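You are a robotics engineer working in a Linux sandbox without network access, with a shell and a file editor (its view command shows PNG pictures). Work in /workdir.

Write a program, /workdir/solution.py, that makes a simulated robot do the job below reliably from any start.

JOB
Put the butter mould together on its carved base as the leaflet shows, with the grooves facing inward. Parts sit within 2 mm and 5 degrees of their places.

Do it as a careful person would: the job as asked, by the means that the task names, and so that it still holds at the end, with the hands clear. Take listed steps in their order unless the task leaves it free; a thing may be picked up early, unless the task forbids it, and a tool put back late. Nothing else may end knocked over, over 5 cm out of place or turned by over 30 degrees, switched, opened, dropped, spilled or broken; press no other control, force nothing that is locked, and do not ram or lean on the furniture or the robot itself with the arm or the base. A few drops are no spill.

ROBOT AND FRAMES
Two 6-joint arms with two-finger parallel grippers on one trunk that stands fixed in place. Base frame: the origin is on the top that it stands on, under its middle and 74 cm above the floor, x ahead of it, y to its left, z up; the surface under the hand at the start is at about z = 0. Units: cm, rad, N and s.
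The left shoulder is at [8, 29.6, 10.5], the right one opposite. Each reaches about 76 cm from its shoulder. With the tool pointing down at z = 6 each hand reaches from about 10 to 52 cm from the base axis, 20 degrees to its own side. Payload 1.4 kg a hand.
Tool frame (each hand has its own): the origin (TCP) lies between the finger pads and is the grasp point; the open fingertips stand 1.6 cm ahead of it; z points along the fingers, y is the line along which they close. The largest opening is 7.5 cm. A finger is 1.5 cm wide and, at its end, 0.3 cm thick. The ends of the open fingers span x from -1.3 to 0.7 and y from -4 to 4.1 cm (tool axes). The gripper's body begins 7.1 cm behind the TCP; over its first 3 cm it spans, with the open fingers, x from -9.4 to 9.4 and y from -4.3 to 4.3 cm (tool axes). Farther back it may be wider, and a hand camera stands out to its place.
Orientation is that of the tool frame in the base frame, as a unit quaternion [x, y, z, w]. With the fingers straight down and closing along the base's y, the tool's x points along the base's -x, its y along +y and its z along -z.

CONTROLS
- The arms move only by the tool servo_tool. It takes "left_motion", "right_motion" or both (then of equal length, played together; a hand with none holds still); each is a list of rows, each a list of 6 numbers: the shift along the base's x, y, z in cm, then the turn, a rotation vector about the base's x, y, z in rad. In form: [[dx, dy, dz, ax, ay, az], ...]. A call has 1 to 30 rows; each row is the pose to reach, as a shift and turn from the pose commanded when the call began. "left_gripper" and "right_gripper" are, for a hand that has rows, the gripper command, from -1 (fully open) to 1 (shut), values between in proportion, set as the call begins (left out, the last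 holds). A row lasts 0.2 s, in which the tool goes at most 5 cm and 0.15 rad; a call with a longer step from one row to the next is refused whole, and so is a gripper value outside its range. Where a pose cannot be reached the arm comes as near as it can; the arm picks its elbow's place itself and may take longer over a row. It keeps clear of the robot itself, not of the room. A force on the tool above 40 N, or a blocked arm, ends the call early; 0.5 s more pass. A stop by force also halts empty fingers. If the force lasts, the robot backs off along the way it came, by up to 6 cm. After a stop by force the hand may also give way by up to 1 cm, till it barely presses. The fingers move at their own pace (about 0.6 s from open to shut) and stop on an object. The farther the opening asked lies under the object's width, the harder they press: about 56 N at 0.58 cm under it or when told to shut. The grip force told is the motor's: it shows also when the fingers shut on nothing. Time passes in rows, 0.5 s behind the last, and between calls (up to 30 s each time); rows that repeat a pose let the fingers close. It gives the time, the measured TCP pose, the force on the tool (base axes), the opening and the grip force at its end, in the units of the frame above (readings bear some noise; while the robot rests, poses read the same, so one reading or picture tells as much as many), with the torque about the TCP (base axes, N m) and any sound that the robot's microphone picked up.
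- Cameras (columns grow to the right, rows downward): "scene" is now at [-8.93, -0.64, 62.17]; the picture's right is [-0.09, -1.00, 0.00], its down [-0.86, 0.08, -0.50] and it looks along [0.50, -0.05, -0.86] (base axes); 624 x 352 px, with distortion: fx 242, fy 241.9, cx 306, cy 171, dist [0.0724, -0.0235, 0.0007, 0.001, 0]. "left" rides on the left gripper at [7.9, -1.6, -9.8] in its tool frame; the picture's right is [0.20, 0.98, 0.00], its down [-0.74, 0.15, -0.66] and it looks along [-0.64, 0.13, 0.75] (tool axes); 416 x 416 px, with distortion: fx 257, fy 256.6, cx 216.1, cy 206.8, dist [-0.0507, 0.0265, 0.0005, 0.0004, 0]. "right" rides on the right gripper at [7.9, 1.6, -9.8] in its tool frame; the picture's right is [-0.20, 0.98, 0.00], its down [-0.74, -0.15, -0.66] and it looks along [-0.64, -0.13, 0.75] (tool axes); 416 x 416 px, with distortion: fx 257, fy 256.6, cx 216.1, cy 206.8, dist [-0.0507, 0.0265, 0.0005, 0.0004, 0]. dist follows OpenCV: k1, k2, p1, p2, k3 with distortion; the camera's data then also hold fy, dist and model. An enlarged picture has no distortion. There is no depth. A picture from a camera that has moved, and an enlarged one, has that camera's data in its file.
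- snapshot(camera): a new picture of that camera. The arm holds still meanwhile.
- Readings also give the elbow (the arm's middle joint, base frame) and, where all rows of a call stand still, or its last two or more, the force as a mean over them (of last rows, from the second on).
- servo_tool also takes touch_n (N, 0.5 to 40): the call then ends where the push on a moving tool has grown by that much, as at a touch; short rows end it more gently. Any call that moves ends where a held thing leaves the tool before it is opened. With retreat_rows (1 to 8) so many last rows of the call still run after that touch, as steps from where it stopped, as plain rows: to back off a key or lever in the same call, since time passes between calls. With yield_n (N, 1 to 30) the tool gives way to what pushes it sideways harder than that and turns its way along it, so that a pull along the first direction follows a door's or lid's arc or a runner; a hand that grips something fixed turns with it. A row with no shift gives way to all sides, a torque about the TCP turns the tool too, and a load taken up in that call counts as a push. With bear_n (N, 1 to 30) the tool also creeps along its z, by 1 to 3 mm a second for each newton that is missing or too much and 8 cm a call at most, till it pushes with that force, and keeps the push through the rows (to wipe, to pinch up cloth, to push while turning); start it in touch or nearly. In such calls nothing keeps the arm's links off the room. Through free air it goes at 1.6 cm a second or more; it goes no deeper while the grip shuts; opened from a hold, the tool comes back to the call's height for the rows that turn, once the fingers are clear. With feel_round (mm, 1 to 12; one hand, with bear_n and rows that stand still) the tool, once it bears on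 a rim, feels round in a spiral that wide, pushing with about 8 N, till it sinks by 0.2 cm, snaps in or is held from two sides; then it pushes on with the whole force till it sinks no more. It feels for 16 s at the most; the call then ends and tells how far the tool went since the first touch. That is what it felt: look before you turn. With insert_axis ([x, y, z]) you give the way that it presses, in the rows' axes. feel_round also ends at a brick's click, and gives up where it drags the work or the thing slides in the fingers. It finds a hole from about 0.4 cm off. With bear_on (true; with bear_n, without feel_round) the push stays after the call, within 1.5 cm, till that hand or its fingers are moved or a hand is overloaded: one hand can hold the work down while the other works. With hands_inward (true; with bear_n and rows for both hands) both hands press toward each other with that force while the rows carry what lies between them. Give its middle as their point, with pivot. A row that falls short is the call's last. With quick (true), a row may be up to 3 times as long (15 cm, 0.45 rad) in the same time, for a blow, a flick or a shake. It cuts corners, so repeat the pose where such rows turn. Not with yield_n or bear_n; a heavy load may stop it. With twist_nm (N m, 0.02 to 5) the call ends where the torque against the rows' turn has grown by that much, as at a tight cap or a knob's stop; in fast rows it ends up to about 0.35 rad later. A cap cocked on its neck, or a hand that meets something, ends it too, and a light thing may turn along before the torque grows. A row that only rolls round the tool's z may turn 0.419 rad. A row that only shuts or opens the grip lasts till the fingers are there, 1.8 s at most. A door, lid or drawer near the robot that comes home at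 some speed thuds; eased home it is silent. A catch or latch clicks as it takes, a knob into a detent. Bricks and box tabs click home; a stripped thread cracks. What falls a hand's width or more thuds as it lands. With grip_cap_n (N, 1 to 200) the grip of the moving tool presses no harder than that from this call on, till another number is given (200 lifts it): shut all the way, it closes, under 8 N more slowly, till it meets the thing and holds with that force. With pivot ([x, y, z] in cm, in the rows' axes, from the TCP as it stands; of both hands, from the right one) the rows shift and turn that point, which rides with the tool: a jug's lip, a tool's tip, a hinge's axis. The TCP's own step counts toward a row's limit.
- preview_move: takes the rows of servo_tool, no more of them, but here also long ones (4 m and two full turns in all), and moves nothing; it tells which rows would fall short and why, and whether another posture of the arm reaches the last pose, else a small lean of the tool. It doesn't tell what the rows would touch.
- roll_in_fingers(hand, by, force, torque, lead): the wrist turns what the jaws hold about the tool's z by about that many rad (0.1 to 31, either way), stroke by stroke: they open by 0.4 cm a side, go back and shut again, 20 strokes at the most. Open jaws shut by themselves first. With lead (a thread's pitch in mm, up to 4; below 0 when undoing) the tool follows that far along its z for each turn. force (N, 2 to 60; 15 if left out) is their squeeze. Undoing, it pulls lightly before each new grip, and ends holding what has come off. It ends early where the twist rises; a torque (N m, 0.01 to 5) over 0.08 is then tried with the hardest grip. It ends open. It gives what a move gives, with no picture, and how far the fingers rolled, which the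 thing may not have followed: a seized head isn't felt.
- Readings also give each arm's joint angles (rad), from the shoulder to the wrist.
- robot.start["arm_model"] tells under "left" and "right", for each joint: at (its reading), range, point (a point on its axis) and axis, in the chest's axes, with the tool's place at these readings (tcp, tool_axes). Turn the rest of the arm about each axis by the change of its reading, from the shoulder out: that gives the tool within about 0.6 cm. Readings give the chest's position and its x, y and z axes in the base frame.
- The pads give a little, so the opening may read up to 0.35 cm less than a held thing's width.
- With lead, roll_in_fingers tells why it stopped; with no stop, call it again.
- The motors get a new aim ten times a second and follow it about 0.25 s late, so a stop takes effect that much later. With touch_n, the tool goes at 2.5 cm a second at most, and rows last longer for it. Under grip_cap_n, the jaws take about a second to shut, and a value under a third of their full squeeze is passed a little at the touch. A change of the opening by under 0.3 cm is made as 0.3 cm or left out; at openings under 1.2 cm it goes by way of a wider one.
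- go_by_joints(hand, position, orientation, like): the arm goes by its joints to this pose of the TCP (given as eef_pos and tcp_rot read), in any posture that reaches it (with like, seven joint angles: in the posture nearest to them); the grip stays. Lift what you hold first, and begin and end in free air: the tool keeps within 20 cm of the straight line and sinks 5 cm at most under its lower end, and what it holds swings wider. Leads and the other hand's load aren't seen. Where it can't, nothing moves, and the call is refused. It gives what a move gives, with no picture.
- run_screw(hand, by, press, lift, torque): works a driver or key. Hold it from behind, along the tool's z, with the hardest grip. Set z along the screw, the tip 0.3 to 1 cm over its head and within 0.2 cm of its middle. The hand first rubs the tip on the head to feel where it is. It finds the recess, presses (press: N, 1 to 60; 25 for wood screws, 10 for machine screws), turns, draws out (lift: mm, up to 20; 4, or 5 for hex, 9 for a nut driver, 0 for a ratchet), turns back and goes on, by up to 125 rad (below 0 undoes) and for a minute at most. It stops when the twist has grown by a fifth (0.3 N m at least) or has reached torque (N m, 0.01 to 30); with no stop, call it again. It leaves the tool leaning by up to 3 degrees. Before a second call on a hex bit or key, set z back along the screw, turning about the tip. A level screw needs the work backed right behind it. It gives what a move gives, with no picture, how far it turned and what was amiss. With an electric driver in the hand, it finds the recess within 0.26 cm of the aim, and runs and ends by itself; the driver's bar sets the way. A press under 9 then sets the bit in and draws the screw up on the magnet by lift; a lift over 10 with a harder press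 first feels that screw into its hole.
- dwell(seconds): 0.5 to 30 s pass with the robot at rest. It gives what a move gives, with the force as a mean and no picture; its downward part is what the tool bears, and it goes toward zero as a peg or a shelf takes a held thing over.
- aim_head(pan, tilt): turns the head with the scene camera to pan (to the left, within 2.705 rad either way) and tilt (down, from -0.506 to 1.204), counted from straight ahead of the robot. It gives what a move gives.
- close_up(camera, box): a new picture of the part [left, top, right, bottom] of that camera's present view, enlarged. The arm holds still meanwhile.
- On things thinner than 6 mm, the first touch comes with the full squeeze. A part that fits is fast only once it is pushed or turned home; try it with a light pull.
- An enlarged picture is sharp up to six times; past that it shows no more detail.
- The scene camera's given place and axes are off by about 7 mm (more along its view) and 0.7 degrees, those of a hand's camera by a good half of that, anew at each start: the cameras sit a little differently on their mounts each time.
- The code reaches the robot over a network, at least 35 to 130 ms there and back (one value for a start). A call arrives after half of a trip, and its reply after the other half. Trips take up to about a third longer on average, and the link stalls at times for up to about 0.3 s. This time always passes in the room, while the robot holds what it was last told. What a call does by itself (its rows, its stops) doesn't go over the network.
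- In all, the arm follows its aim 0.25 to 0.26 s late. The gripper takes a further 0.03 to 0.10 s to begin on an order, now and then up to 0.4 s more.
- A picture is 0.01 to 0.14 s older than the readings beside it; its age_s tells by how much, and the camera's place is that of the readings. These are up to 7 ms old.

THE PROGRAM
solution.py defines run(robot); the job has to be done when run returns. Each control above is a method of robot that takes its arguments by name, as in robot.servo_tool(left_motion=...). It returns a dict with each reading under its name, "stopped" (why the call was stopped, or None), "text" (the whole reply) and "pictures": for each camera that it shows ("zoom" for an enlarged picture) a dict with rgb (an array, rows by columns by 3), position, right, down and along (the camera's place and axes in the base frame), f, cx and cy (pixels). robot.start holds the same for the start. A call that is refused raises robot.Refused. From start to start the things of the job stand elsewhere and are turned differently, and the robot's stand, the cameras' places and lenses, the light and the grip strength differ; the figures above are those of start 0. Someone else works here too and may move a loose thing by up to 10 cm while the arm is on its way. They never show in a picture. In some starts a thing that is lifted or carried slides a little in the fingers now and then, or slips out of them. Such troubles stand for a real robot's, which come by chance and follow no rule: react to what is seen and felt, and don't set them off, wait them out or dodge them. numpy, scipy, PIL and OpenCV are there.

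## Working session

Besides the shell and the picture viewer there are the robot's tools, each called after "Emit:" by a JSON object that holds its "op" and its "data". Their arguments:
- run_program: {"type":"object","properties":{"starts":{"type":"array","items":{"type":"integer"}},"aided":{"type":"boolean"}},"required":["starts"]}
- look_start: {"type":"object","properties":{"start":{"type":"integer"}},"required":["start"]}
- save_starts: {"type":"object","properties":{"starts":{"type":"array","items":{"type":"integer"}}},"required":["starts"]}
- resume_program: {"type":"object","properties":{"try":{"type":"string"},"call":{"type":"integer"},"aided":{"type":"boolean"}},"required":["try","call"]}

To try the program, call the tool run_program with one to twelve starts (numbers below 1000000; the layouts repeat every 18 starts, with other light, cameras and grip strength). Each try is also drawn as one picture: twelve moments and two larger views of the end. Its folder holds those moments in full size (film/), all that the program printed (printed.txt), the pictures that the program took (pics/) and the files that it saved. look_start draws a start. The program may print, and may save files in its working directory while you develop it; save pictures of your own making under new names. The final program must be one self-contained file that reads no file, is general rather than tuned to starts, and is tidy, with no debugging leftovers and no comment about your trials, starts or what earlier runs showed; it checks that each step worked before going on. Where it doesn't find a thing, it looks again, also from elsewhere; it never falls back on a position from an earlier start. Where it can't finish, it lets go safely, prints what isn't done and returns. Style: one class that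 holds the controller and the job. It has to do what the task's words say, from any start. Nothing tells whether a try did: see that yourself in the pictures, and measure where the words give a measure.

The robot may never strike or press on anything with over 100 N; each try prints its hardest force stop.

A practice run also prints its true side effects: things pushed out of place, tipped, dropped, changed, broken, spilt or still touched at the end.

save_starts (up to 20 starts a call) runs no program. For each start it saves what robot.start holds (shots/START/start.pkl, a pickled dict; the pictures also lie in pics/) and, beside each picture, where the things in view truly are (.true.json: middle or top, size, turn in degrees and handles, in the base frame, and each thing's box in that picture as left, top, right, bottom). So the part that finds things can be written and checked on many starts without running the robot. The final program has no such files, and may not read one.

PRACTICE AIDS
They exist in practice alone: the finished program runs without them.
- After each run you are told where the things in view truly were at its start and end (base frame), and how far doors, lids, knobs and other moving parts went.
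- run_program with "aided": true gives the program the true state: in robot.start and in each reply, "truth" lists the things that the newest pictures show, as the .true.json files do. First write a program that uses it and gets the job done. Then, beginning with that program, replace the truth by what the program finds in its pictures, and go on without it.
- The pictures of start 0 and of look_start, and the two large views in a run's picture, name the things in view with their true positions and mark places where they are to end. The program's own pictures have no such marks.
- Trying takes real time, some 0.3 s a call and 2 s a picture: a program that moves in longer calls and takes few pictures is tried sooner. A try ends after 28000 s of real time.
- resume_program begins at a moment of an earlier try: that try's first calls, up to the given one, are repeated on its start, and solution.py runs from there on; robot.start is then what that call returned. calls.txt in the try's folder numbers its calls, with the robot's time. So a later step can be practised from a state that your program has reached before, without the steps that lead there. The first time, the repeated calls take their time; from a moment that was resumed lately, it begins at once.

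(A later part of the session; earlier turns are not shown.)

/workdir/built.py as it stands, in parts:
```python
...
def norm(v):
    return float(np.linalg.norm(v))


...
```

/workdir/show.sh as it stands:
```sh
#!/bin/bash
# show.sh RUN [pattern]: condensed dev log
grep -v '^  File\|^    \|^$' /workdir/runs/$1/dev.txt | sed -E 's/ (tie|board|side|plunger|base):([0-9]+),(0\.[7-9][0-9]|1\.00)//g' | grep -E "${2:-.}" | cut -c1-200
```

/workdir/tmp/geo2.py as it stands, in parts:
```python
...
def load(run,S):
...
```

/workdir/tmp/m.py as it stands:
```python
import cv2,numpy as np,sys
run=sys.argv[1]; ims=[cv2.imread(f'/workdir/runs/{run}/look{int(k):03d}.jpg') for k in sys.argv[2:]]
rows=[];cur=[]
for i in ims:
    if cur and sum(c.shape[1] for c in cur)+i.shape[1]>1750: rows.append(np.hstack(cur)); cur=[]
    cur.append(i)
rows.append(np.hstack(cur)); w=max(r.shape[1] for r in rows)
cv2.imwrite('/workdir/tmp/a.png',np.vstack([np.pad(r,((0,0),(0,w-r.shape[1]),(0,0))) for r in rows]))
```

```bash
cd /workdir && ./show.sh 034_start265 | awk '$1>=118 && $1<=310' | cut -c1-170
```

```text
121 189s   look29 r sw=0.00 hand[-0.0 -0.7 0.0 | 0.15 -0.01 -0.15] st=0.9 load[0.7 0.1 -0.5 | 0.17 0.57 -0.08]
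121 189s down seen [-0.2 -1.2 2.9 | -0.47 -0.42 -0.09] F [-4.0, -1.1, 0.0] w 0.7
125 192s   look30 r sw=0.00 hand[0.1 1.3 -0.5 | -0.07 -0.01 0.23] st=1.1
125 192s seat board 72 0.99 [-0.2 -0.1 0.9 | -0.25 -0.71 -0.13]
125 192s plan board at [ 57.45 -34.69] n=1 right cost 8.5 slant 30 twist -40 pad [0.  0.  4.4] -> seat [-5.8  0.   2.2]
132 201s   look31 r sw=0.15 hand[-1.9 -0.2 -2.5 | 0.14 0.55 -0.02] st=0.9
132 201s plan board at [ 57.47 -34.65] n=1 right cost 8.5 slant 30 twist -40 pad [0.  0.  4.4] -> seat [-5.8  0.   2.2]
137 207s   look32 r sw=0.13 hand[2.2 1.3 4.1 | -0.22 -0.64 0.38] st=1.5 board:81,0.15
137 207s   look33 r sw=0.23 hand[2.6 1.7 4.0 | -0.22 -0.67 0.42] st=1.5 board:83,0.21
137 207s TROUBLE the right hand does not see the parts where they were
145 212s survey: base(35.0,-23.6,1.1) tie(55.8,-18.5,1.3) board(57.6,-34.8,2.7) board(40.8,-23.2,5.0)S side(35.2,-27.3,4.6)S tie(36.2,-2.0,1.3) plunger(24.2,11.4,4.2) sid
145 212s plan board at [ 57.56 -34.81] n=1 right cost 5.7 slant 38 twist 0 pad [0.  0.  4.4] -> seat [-5.8  0.   2.2]
150 220s   look34 r sw=0.53 hand[-12.7 3.9 0.0 | -1.78 -2.14 0.69] st=1.9 board:62,0.10
150 220s TROUBLE the right hand does not see the parts where they were
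157 224s survey: base(34.9,-23.6,1.1) tie(55.7,-18.5,1.3) board(40.7,-23.2,5.0)S side(35.1,-27.3,4.6)S tie(36.2,-2.0,1.3) plunger(24.2,11.5,4.2) side(34.7,-19.9,4.6)S boa
157 224s plan board at [ 62.13 -37.37] n=1 right cost 24.8 slant 90 twist 0 pad [-0.52  2.3   2.7 ] -> rest [24.55 -5.01  3.45]
161 230s   look35 r sw=0.53 hand[-14.6 4.0 1.0 | -1.63 -2.50 0.89] st=2.0
161 230s plan board at [ 62.15 -37.16] n=1 right cost 36.4 slant 60 twist 0 pad [-0.45  0.    4.2 ] -> rest [ 41.98 -39.16   0.4 ]
165 238s   look36 r sw=0.17 hand[-0.2 3.0 0.8 | 0.26 -0.01 0.08] st=0.9
168 244s at grip [-1.2 -0.5 1.4 | -0.29 0.13 0.02] F [-2.1, 0.3, 0.0] w 7.51
170 247s plan board at [ 61.96 -37.36] n=1 right cost 26.5 slant 60 twist -0 pad [-0.45  0.    4.2 ] -> rest [ 43.78 -42.05   0.4 ]
174 252s   look37 r sw=0.16 hand[1.4 -3.0 2.2 | -0.47 -0.30 -0.52] st=1.2 load[-2.4 -0.3 2.4 | 0.17 1.71 -0.13]
176 254s   look38 r sw=0.13 hand[-1.0 0.8 1.8 | -0.44 0.16 0.14] st=1.3 side:18,0.68 load[-0.4 -0.2 0.4 | 0.11 0.08 -0.09]
178 257s put down [0.9 -0.6 1.8 | -0.27 0.30 -0.02] F [-2.0, 0.2, 2.5] w 6.79
181 260s   look39 r sw=0.00 hand[1.5 0.9 -1.1 | 0.29 0.29 0.19] st=1.0 side:15,0.57
181 260s plan board at [ 43.77 -42.03] n=1 right cost 20.3 slant 45 twist 0 pad [-0.52  0.    4.2 ] -> rest [ 42. -40.  -0.]
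186 265s   look40 r sw=0.00 hand[0.1 -1.4 1.5 | 0.29 0.04 0.09] st=1.2 side:24,0.55
186 265s plan board at [ 43.76 -42.03] n=1 right cost 19.6 slant 52 twist 0 pad [-0.49  0.    4.2 ] -> rest [27.5 -9.5 -0. ]
189 268s   look41 r sw=0.00 hand[-0.5 -0.2 -0.5 | 0.14 0.01 -0.04] st=0.5 side:23,0.47
192 275s at grip [0.3 0.2 0.5 | 0.18 0.12 -0.23] F [2.5, -1.4, 0.4] w 7.51
194 278s plan board at [ 43.63 -41.83] n=1 right cost 11.7 slant 52 twist 0 pad [-0.49  0.    4.2 ] -> rest [20. -1. -0.]
199 286s   look42 r sw=0.17 hand[1.5 1.1 -3.0 | -0.74 -1.31 0.26] st=1.8 load[-0.3 -0.1 0.0 | -0.00 0.70 0.07]
201 288s   look43 r sw=0.00 hand[-0.6 0.1 -1.3 | -0.12 -0.33 0.17] st=1.2 load[-0.4 -0.5 0.8 | -0.09 0.27 -0.01]
204 292s put down [0.3 1.6 0.2 | 0.31 0.25 -0.37] F [-0.2, -0.3, 1.6] w 6.79
207 295s   look44 r sw=0.00 hand[-0.7 0.6 -0.9 | -0.00 -0.03 0.19] st=0.8
207 295s plan board at [20.  -0.9] n=1 right cost 0.7 slant 8 twist 0 pad [0.  0.  4.4] -> seat [-5.8  0.   2.2]
213 304s   look45 r sw=0.15 hand[-2.0 -0.2 -2.0 | 0.10 0.74 -0.42] st=1.4
213 304s plan board at [19.83 -0.93] n=1 right cost 0.7 slant 8 twist 0 pad [0.  0.  4.4] -> seat [-5.8  0.   2.2]
216 306s   look46 r sw=0.00 hand[0.1 -0.8 -0.1 | -0.16 0.11 0.02] st=0.5
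219 313s at grip [0.1 0.6 -0.7 | -0.29 0.02 -0.07] F [-0.2, -0.2, 0.1] w 2.81
221 315s plan board at [19.79 -0.86] n=1 right cost 0.7 slant 8 twist 0 pad [0.  0.  4.4] -> seat [-5.8  0.   2.2]
226 320s   look47 r sw=0.14 hand[-2.9 0.4 1.3 | 0.32 -0.28 -0.42] st=1.4 load[-0.4 -0.4 0.1 | 0.11 -0.03 0.11]
230 326s   look48 r sw=0.00 hand[-0.4 -0.2 -0.3 | 0.07 -0.04 -0.02] st=0.6 load[0.1 -0.1 -0.6 | 0.06 -0.16 0.00]
233 330s   look49 r sw=0.00 hand[-0.3 0.0 -0.5 | 0.02 0.07 -0.01] st=0.6 load[0.0 -0.0 -0.2 | 0.05 -0.06 0.00]
233 330s hover seen [-0.8 0.5 0.5 | 0.08 -0.09 -0.32] F [1.8, -0.4, -1.2] w 0.7
234 335s entered [-0.9 -1.9 6.9 | -0.45 -0.76 0.26] F [0.3, -0.5, 3.2] w 0.7
235 339s wiggled [-0.1 -3.5 6.7 | -0.61 -0.90 0.00] F [-0.7, 0.3, 4.5] w 0.7
239 344s   look50 r sw=0.00 hand[0.1 0.1 0.3 | -0.02 -0.14 -0.01] st=0.6 load[0.1 0.0 0.0 | 0.04 0.30 0.03]
239 344s hover seen [1.0 -0.8 -0.2 | -0.40 -0.22 0.14] F [0.7, 0.4, 0.6] w 0.7
240 349s entered [-0.6 -1.3 7.3 | -0.26 -0.71 0.11] F [-2.5, -0.7, 2.4] w 0.7
241 353s wiggled [-0.1 -3.3 7.2 | -0.59 -0.70 0.02] F [-0.1, 0.3, 6.2] w 0.7
245 358s   look51 r sw=0.00 hand[0.0 0.0 -0.3 | -0.01 -0.03 -0.02] st=0.5 load[-0.1 0.0 -0.2 | -0.00 -0.18 -0.06]
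245 358s hover seen [-0.5 1.1 -0.7 | 0.40 0.17 0.04] F [1.2, -0.9, 0.0] w 0.7
246 364s entered [-0.7 -2.4 7.3 | -0.21 -0.88 0.27] F [-0.5, 0.2, 3.1] w 0.7
247 368s wiggled [-0.4 -3.2 6.9 | -0.76 -0.62 0.11] F [0.9, 0.5, 3.4] w 0.7
251 372s   look52 r sw=0.00 hand[-0.1 0.3 -0.0 | -0.01 -0.02 0.13] st=0.6 load[0.0 0.0 -0.0 | 0.01 0.01 -0.05]
251 372s hover seen [-0.5 0.8 0.2 | -0.06 0.11 0.53] F [0.9, -0.4, 0.1] w 0.7
252 378s entered [0.3 -2.1 7.3 | -0.19 -1.08 0.02] F [-0.6, 1.1, 4.8] w 0.7
253 382s wiggled [0.9 -4.5 7.1 | -0.90 -0.80 -0.22] F [0.7, 0.4, 4.2] w 0.7
257 386s   look53 r sw=0.00 hand[-0.0 -0.1 -0.0 | -0.04 -0.01 -0.04] st=0.3 load[0.1 0.0 -0.1 | 0.01 0.05 0.02]
257 386s hover seen [0.7 -1.9 0.8 | -0.20 -0.18 -0.15] F [-0.5, 1.3, 0.2] w 0.7
258 392s entered [0.6 -0.9 7.6 | -0.07 -1.35 0.25] F [0.1, 0.2, 3.2] w 0.7
259 396s wiggled [1.0 -2.6 6.9 | -0.46 -1.07 -0.06] F [-0.7, -0.4, 3.0] w 0.7
260 396s TROUBLE the board does not go in
268 402s survey: base(35.1,-23.7,1.1) tie(56.0,-18.4,1.3) board(41.0,-23.4,5.0)S side(35.4,-27.3,4.7)S tie(36.3,-1.9,1.3) plunger(24.3,11.5,4.2) side(34.9,-19.9,4.6)S boa
268 402s plan board at [ 21.29 -41.68] n=1 right cost 0.7 slant 7 twist 0 pad [ 0.04 -0.01  4.31] -> seat [-5.8  0.   2.2]
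272 408s   look54 r sw=0.00 hand[0.6 -0.7 0.3 | -0.10 -0.12 -0.20] st=1.1 load[1.0 0.0 3.5 | -0.05 0.05 0.05]
276 414s   look55 r sw=0.00 hand[-0.6 0.3 0.2 | -0.04 0.06 0.13] st=0.8 load[-0.1 -0.1 0.4 | 0.02 -0.15 -0.01]
279 418s   look56 r sw=0.00 hand[0.1 -0.1 -0.1 | 0.09 -0.01 -0.09] st=0.6 load[0.1 0.1 -0.3 | 0.02 -0.05 -0.06]
279 418s hover seen [-0.3 0.3 0.0 | -0.05 -0.11 -0.06] F [1.4, 0.0, -0.1] w 0.68
280 423s entered [-0.2 -0.1 -0.2 | 0.25 -0.29 0.10] F [-1.9, -2.0, 0.3] w 0.68
286 429s   look57 r sw=0.00 hand[-0.7 -0.2 -0.2 | -0.01 -0.03 0.06] st=0.6 load[0.1 0.2 -0.1 | 0.09 0.49 -0.09]
286 429s down seen [-0.6 -0.7 0.9 | -0.23 -0.32 0.05] F [0.4, -0.1, 0.3] w 0.68
290 432s   look58 r sw=0.00 hand[0.4 0.3 0.4 | 0.03 -0.07 0.09] st=0.5
290 432s seat board 83 1.00 [-0.8 0.4 0.6 | 0.24 -0.46 -0.01]
290 432s plan tie at [ 55.91 -18.48] n=1 right cost 12.7 slant 23 twist 0 pad [0.  0.  2.6] -> seat [7.4 0.  5.8]
290 432s plan tie at [ 55.91 -18.48] n=1 right cost 5.1 slant 30 twist 0 pad [0.  0.  2.6] -> seat [-7.4  0.   5.8]
290 432s plan tie at [36.5  -1.93] n=1 right cost 4.4 slant 8 twist 0 pad [0.  0.  2.4] -> seat [7.4 0.  5.8]
290 432s plan tie at [36.5  -1.93] n=1 right cost 1.5 slant 8 twist 0 pad [0.  0.  2.4] -> seat [-7.4  0.   5.8]
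290 432s plan tie at [36.5  -1.93] n=1 right cost 4.4 slant 8 twist 0 pad [0.  0.  2.4] -> seat [7.4 0.  5.8]
295 440s   look59 r sw=0.14 hand[1.5 -1.2 0.3 | -0.25 -0.09 -0.12] st=0.7
295 440s plan tie at [36.45 -1.97] n=1 right cost 3.3 slant 8 twist 0 pad [0.  0.  2.4] -> seat [7.4 0.  5.8]
298 444s   look60 r sw=0.00 hand[-0.3 -0.4 -1.7 | -0.12 0.16 -0.02] st=0.9
301 450s at grip [-0.1 0.2 -0.8 | -0.04 0.09 0.03] F [2.3, 1.8, 0.1] w 3.1
303 453s plan tie at [36.24 -2.01] n=1 right cost 2.7 slant 8 twist 0 pad [ 0.  -0.   2.4] -> seat [7.4 0.  5.8]
304 454s TROUBLE the tie slipped out of the fingers
```

```bash
cd /workdir && python3 tmp/m.py 034_start265 31 32 50 56
```

```text
(no output)
```

View /workdir/tmp/a.png

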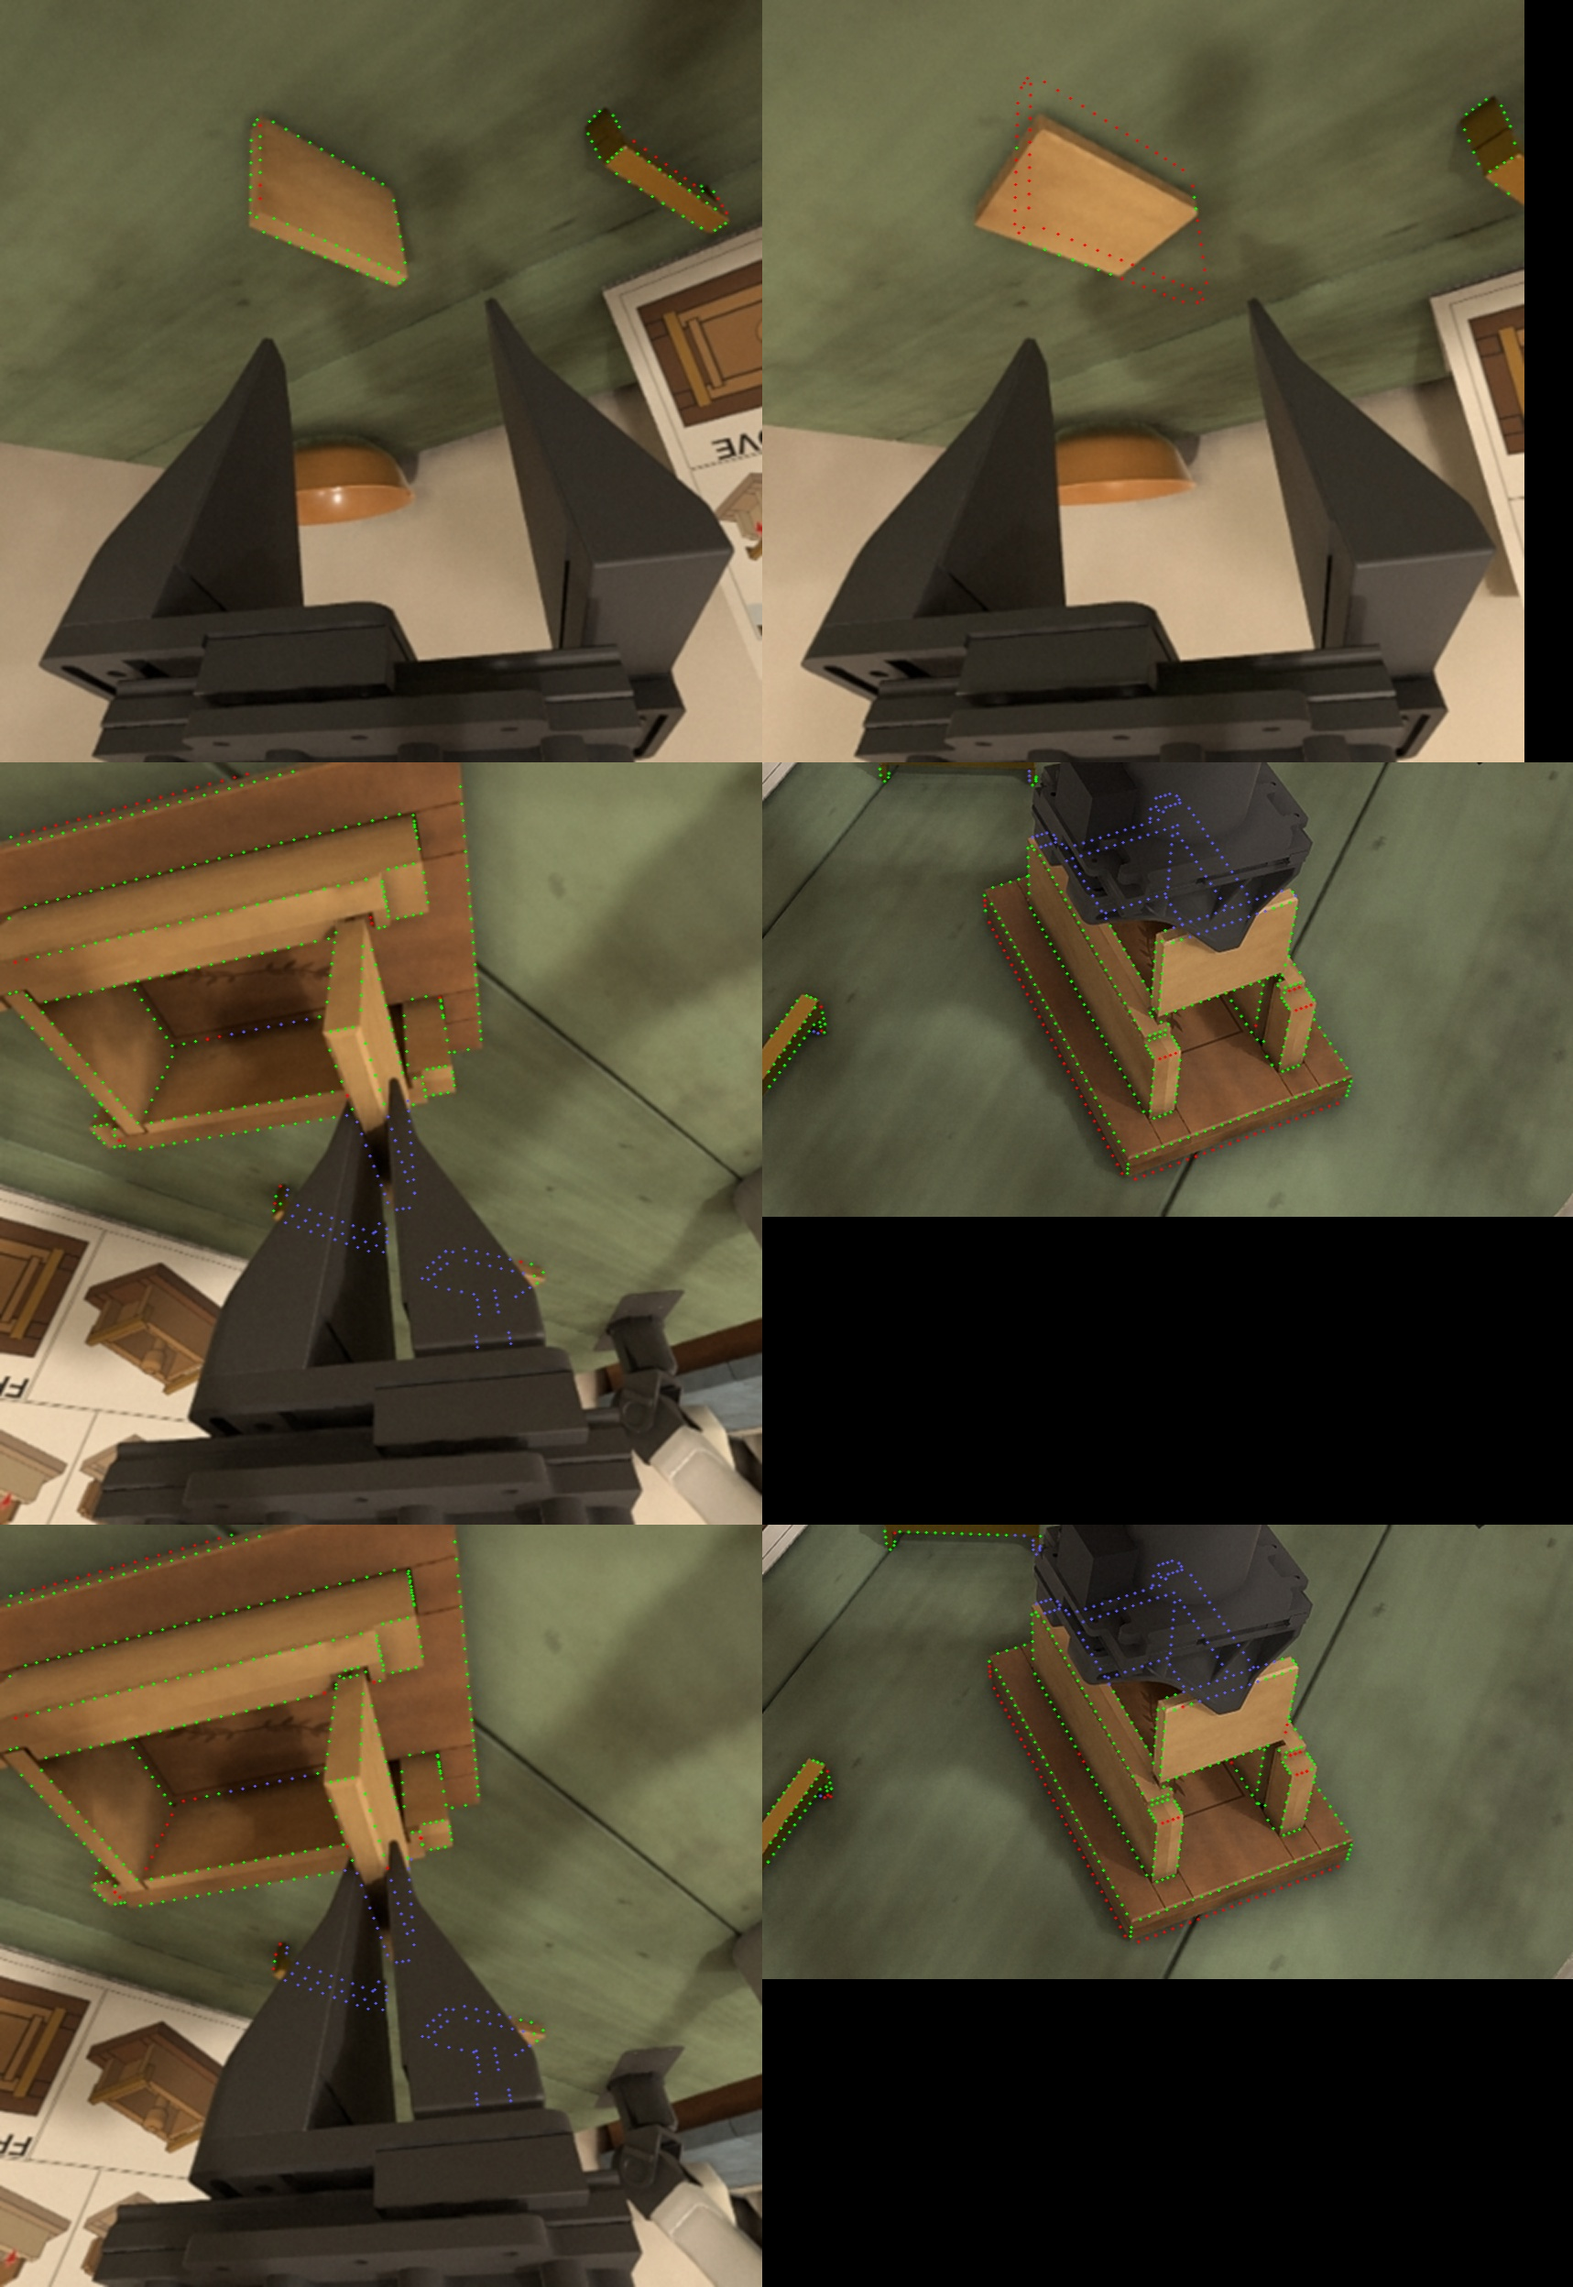

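```bash
cd /workdir && sed -n '126,139p' runs/034_start265/calls.txt; python3 - <<'E'
import pickle,numpy as np
L=pickle.load(open('/workdir/runs/034_start265/log.pkl','rb'))
for i in range(126,138):
    n,kw,r=L[i]; print(i,n,{k:(len(v) if isinstance(v,list) else v) for k,v in kw.items()},r.get('right_eef_pos'),r.get('right_force'))
print(np.round(L[134][1].get('right_motion',0),2)); print(np.round(L[133][1].get('right_motion',0),2))
E
cat > solution.py <<'E'
def run(robot):
    print(robot.start['time'])
E
```

```text
126 194.3 s servo_tool
127 195.3 s servo_tool
128 198.3 s servo_tool
129 198.4 s snapshot
130 199.8 s dwell
131 201.1 s dwell
132 201.2 s snapshot
133 202.4 s servo_tool
134 204.1 s servo_tool
135 205.5 s dwell
136 206.8 s dwell
137 206.9 s snapshot
138 208.7 s servo_tool
139 212.2 s servo_tool
126 servo_tool {'right_motion': 3} [42.04, -23.92, 12.1] [-1.5, -1.5, -0.7]
127 servo_tool {'right_motion': 1, 'right_gripper': -0.6355555555555554} [42.06, -23.93, 12.17] [1.2, -0.5, 1.2]
128 servo_tool {'right_motion': 12} [55.35, -34.76, 12.22] [-1.2, 0.2, 0.3]
129 snapshot {'camera': 'scene'} None None
130 dwell {'seconds': 0.8} [55.59, -34.82, 12.38] [4.3, -1.2, 1.8]
131 dwell {'seconds': 0.8} [55.59, -34.82, 12.37] [3.5, -0.4, 1.7]
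132 snapshot {'camera': 'right'} None None
133 servo_tool {'right_motion': 1, 'right_gripper': -0.6355555555555554} [55.58, -34.83, 12.36] [2.6, 0.1, 2.2]
134 servo_tool {'right_motion': 5} [57.85, -35.7, 8.56] [3.7, 0.4, 1.1]
135 dwell {'seconds': 0.8} [57.65, -35.61, 8.21] [-6.2, 1.4, -2.5]
136 dwell {'seconds': 0.8} [57.66, -35.61, 8.23] [-7.1, 1.2, -1.8]
137 snapshot {'camera': 'right'} None None
[[ 0.33 -0.07 -0.4  -0.   -0.01 -0.  ]
 [ 0.94 -0.21 -1.23 -0.   -0.03 -0.  ]
 [ 1.59 -0.38 -2.34 -0.01 -0.06 -0.  ]
 [ 2.1  -0.52 -3.52 -0.01 -0.09 -0.01]
 [ 2.26 -0.58 -4.02 -0.01 -0.1  -0.01]]
[[0. 0. 0. 0. 0. 0.]]
```

Emit:
{"op": "resume_program", "data": {"try": "034_start265", "call": 136}}

```text
start 265: the program ran to its end; ended at 207 s after 0 calls; force stops 0; side effects: none; picture: runs/035_start265/film.png
truly, at the start (base frame, cm): carved mould base middle [36.3, -24.2, 1.1], turned -176.0 degrees; grooved mould side middle [12.3, -15.1, 3.1], turned -43.0 degrees; mould end board middle [49.2, -33.6, 2.7], turned -33.0 degrees; brass tie middle [57.1, -19.1, 1.3], turned -22.0 degrees; grooved mould side middle [21.9, 1.0, 3.1], turned -38.0 degrees; mould end board middle [58.6, -35.2, 2.7], turned -30.0 degrees; brass tie middle [37.6, -2.7, 1.3], turned 46.0 degrees; butter plunger middle [25.6, 10.7, 4.2], turned -34.0 degrees; coarse salt crock middle [21.2, 45.3, 6.0], turned -30.0 degrees; butter mould leaflet middle [59.5, 6.0, 13.3], turned -46.0 degrees
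truly, at the end (base frame, cm): carved mould base middle [36.3, -24.2, 1.1], turned -176.0 degrees; grooved mould side middle [36.0, -20.5, 4.5], turned -177.0 degrees; mould end board middle [42.0, -23.9, 4.9], turned 4.0 degrees; brass tie middle [57.1, -19.1, 1.3], turned -22.0 degrees; grooved mould side middle [36.5, -27.9, 4.5], turned 4.0 degrees; mould end board middle [61.1, -36.6, 0.4], turned -30.0 degrees; brass tie middle [37.6, -2.7, 1.3], turned 46.0 degrees; butter plunger middle [25.6, 10.7, 4.2], turned -34.0 degrees; coarse salt crock middle [21.2, 45.3, 6.0], turned -30.0 degrees; butter mould leaflet middle [59.5, 6.0, 13.3], turned -46.0 degrees; glazed butter bowl middle [99.9, -33.0, 3.6], turned -135.0 degrees
206.8
```

```bash
cd /workdir && python3 - <<'E'
import pickle,numpy as np
L=pickle.load(open('/workdir/runs/034_start265/log.pkl','rb'))
rows=L[134][1]['right_motion']
open('solution.py','w').write(f'''import numpy as np
ROWS=np.array({rows})
def run(robot):
    R=np.r_[np.zeros((1,6)),ROWS]; s=np.r_[0,np.cumsum(np.linalg.norm(np.diff(R[:,:3],axis=0),axis=1))]
    n=12; u=(1-np.cos(np.pi*np.arange(1,n+1)/n))/2*s[-1]
    rows=np.stack([np.interp(u,s,c) for c in R.T],-1)
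    r=robot.servo_tool(right_motion=rows.tolist()); print(r['time'],r['right_eef_pos'])
    for k in range(8):
        p=robot.snapshot(camera='right')['pictures']['right']; print(np.round(p['position'],2))
    r=robot.dwell(seconds=2); print(r['time'],r['right_eef_pos']); robot.snapshot(camera='right')
''')
E
```

```text
(no output)
```

Emit:
{"op": "resume_program", "data": {"try": "034_start265", "call": 133}}

```text
start 265: the program ran to its end; ended at 209 s after 11 calls; force stops 0; side effects: none; picture: runs/036_start265/film.png
truly, at the start (base frame, cm): carved mould base middle [36.3, -24.2, 1.1], turned -176.0 degrees; grooved mould side middle [12.3, -15.1, 3.1], turned -43.0 degrees; mould end board middle [49.2, -33.6, 2.7], turned -33.0 degrees; brass tie middle [57.1, -19.1, 1.3], turned -22.0 degrees; grooved mould side middle [21.9, 1.0, 3.1], turned -38.0 degrees; mould end board middle [58.6, -35.2, 2.7], turned -30.0 degrees; brass tie middle [37.6, -2.7, 1.3], turned 46.0 degrees; butter plunger middle [25.6, 10.7, 4.2], turned -34.0 degrees; coarse salt crock middle [21.2, 45.3, 6.0], turned -30.0 degrees; butter mould leaflet middle [59.5, 6.0, 13.3], turned -46.0 degrees
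truly, at the end (base frame, cm): carved mould base middle [36.3, -24.2, 1.1], turned -176.0 degrees; grooved mould side middle [36.0, -20.5, 4.5], turned -177.0 degrees; mould end board middle [42.0, -23.9, 4.9], turned 4.0 degrees; brass tie middle [57.1, -19.1, 1.3], turned -22.0 degrees; grooved mould side middle [36.5, -27.9, 4.5], turned 4.0 degrees; mould end board middle [58.6, -35.2, 2.7], turned -30.0 degrees; brass tie middle [37.6, -2.7, 1.3], turned 46.0 degrees; butter plunger middle [25.6, 10.7, 4.2], turned -34.0 degrees; coarse salt crock middle [21.2, 45.3, 6.0], turned -30.0 degrees; butter mould leaflet middle [59.5, 6.0, 13.3], turned -46.0 degrees; glazed butter bowl middle [99.9, -33.0, 3.6], turned -135.0 degrees
205.4 [57.99, -35.37, 8.02]
[ 46.54 -38.09  13.36]
[ 46.52 -38.15  13.33]
[ 46.51 -38.19  13.32]
[ 46.51 -38.2   13.31]
[ 46.51 -38.2   13.31]
[ 46.51 -38.2   13.3 ]
[ 46.51 -38.2   13.3 ]
[ 46.51 -38.2   13.3 ]
208.5 [57.93, -35.51, 7.93]
```

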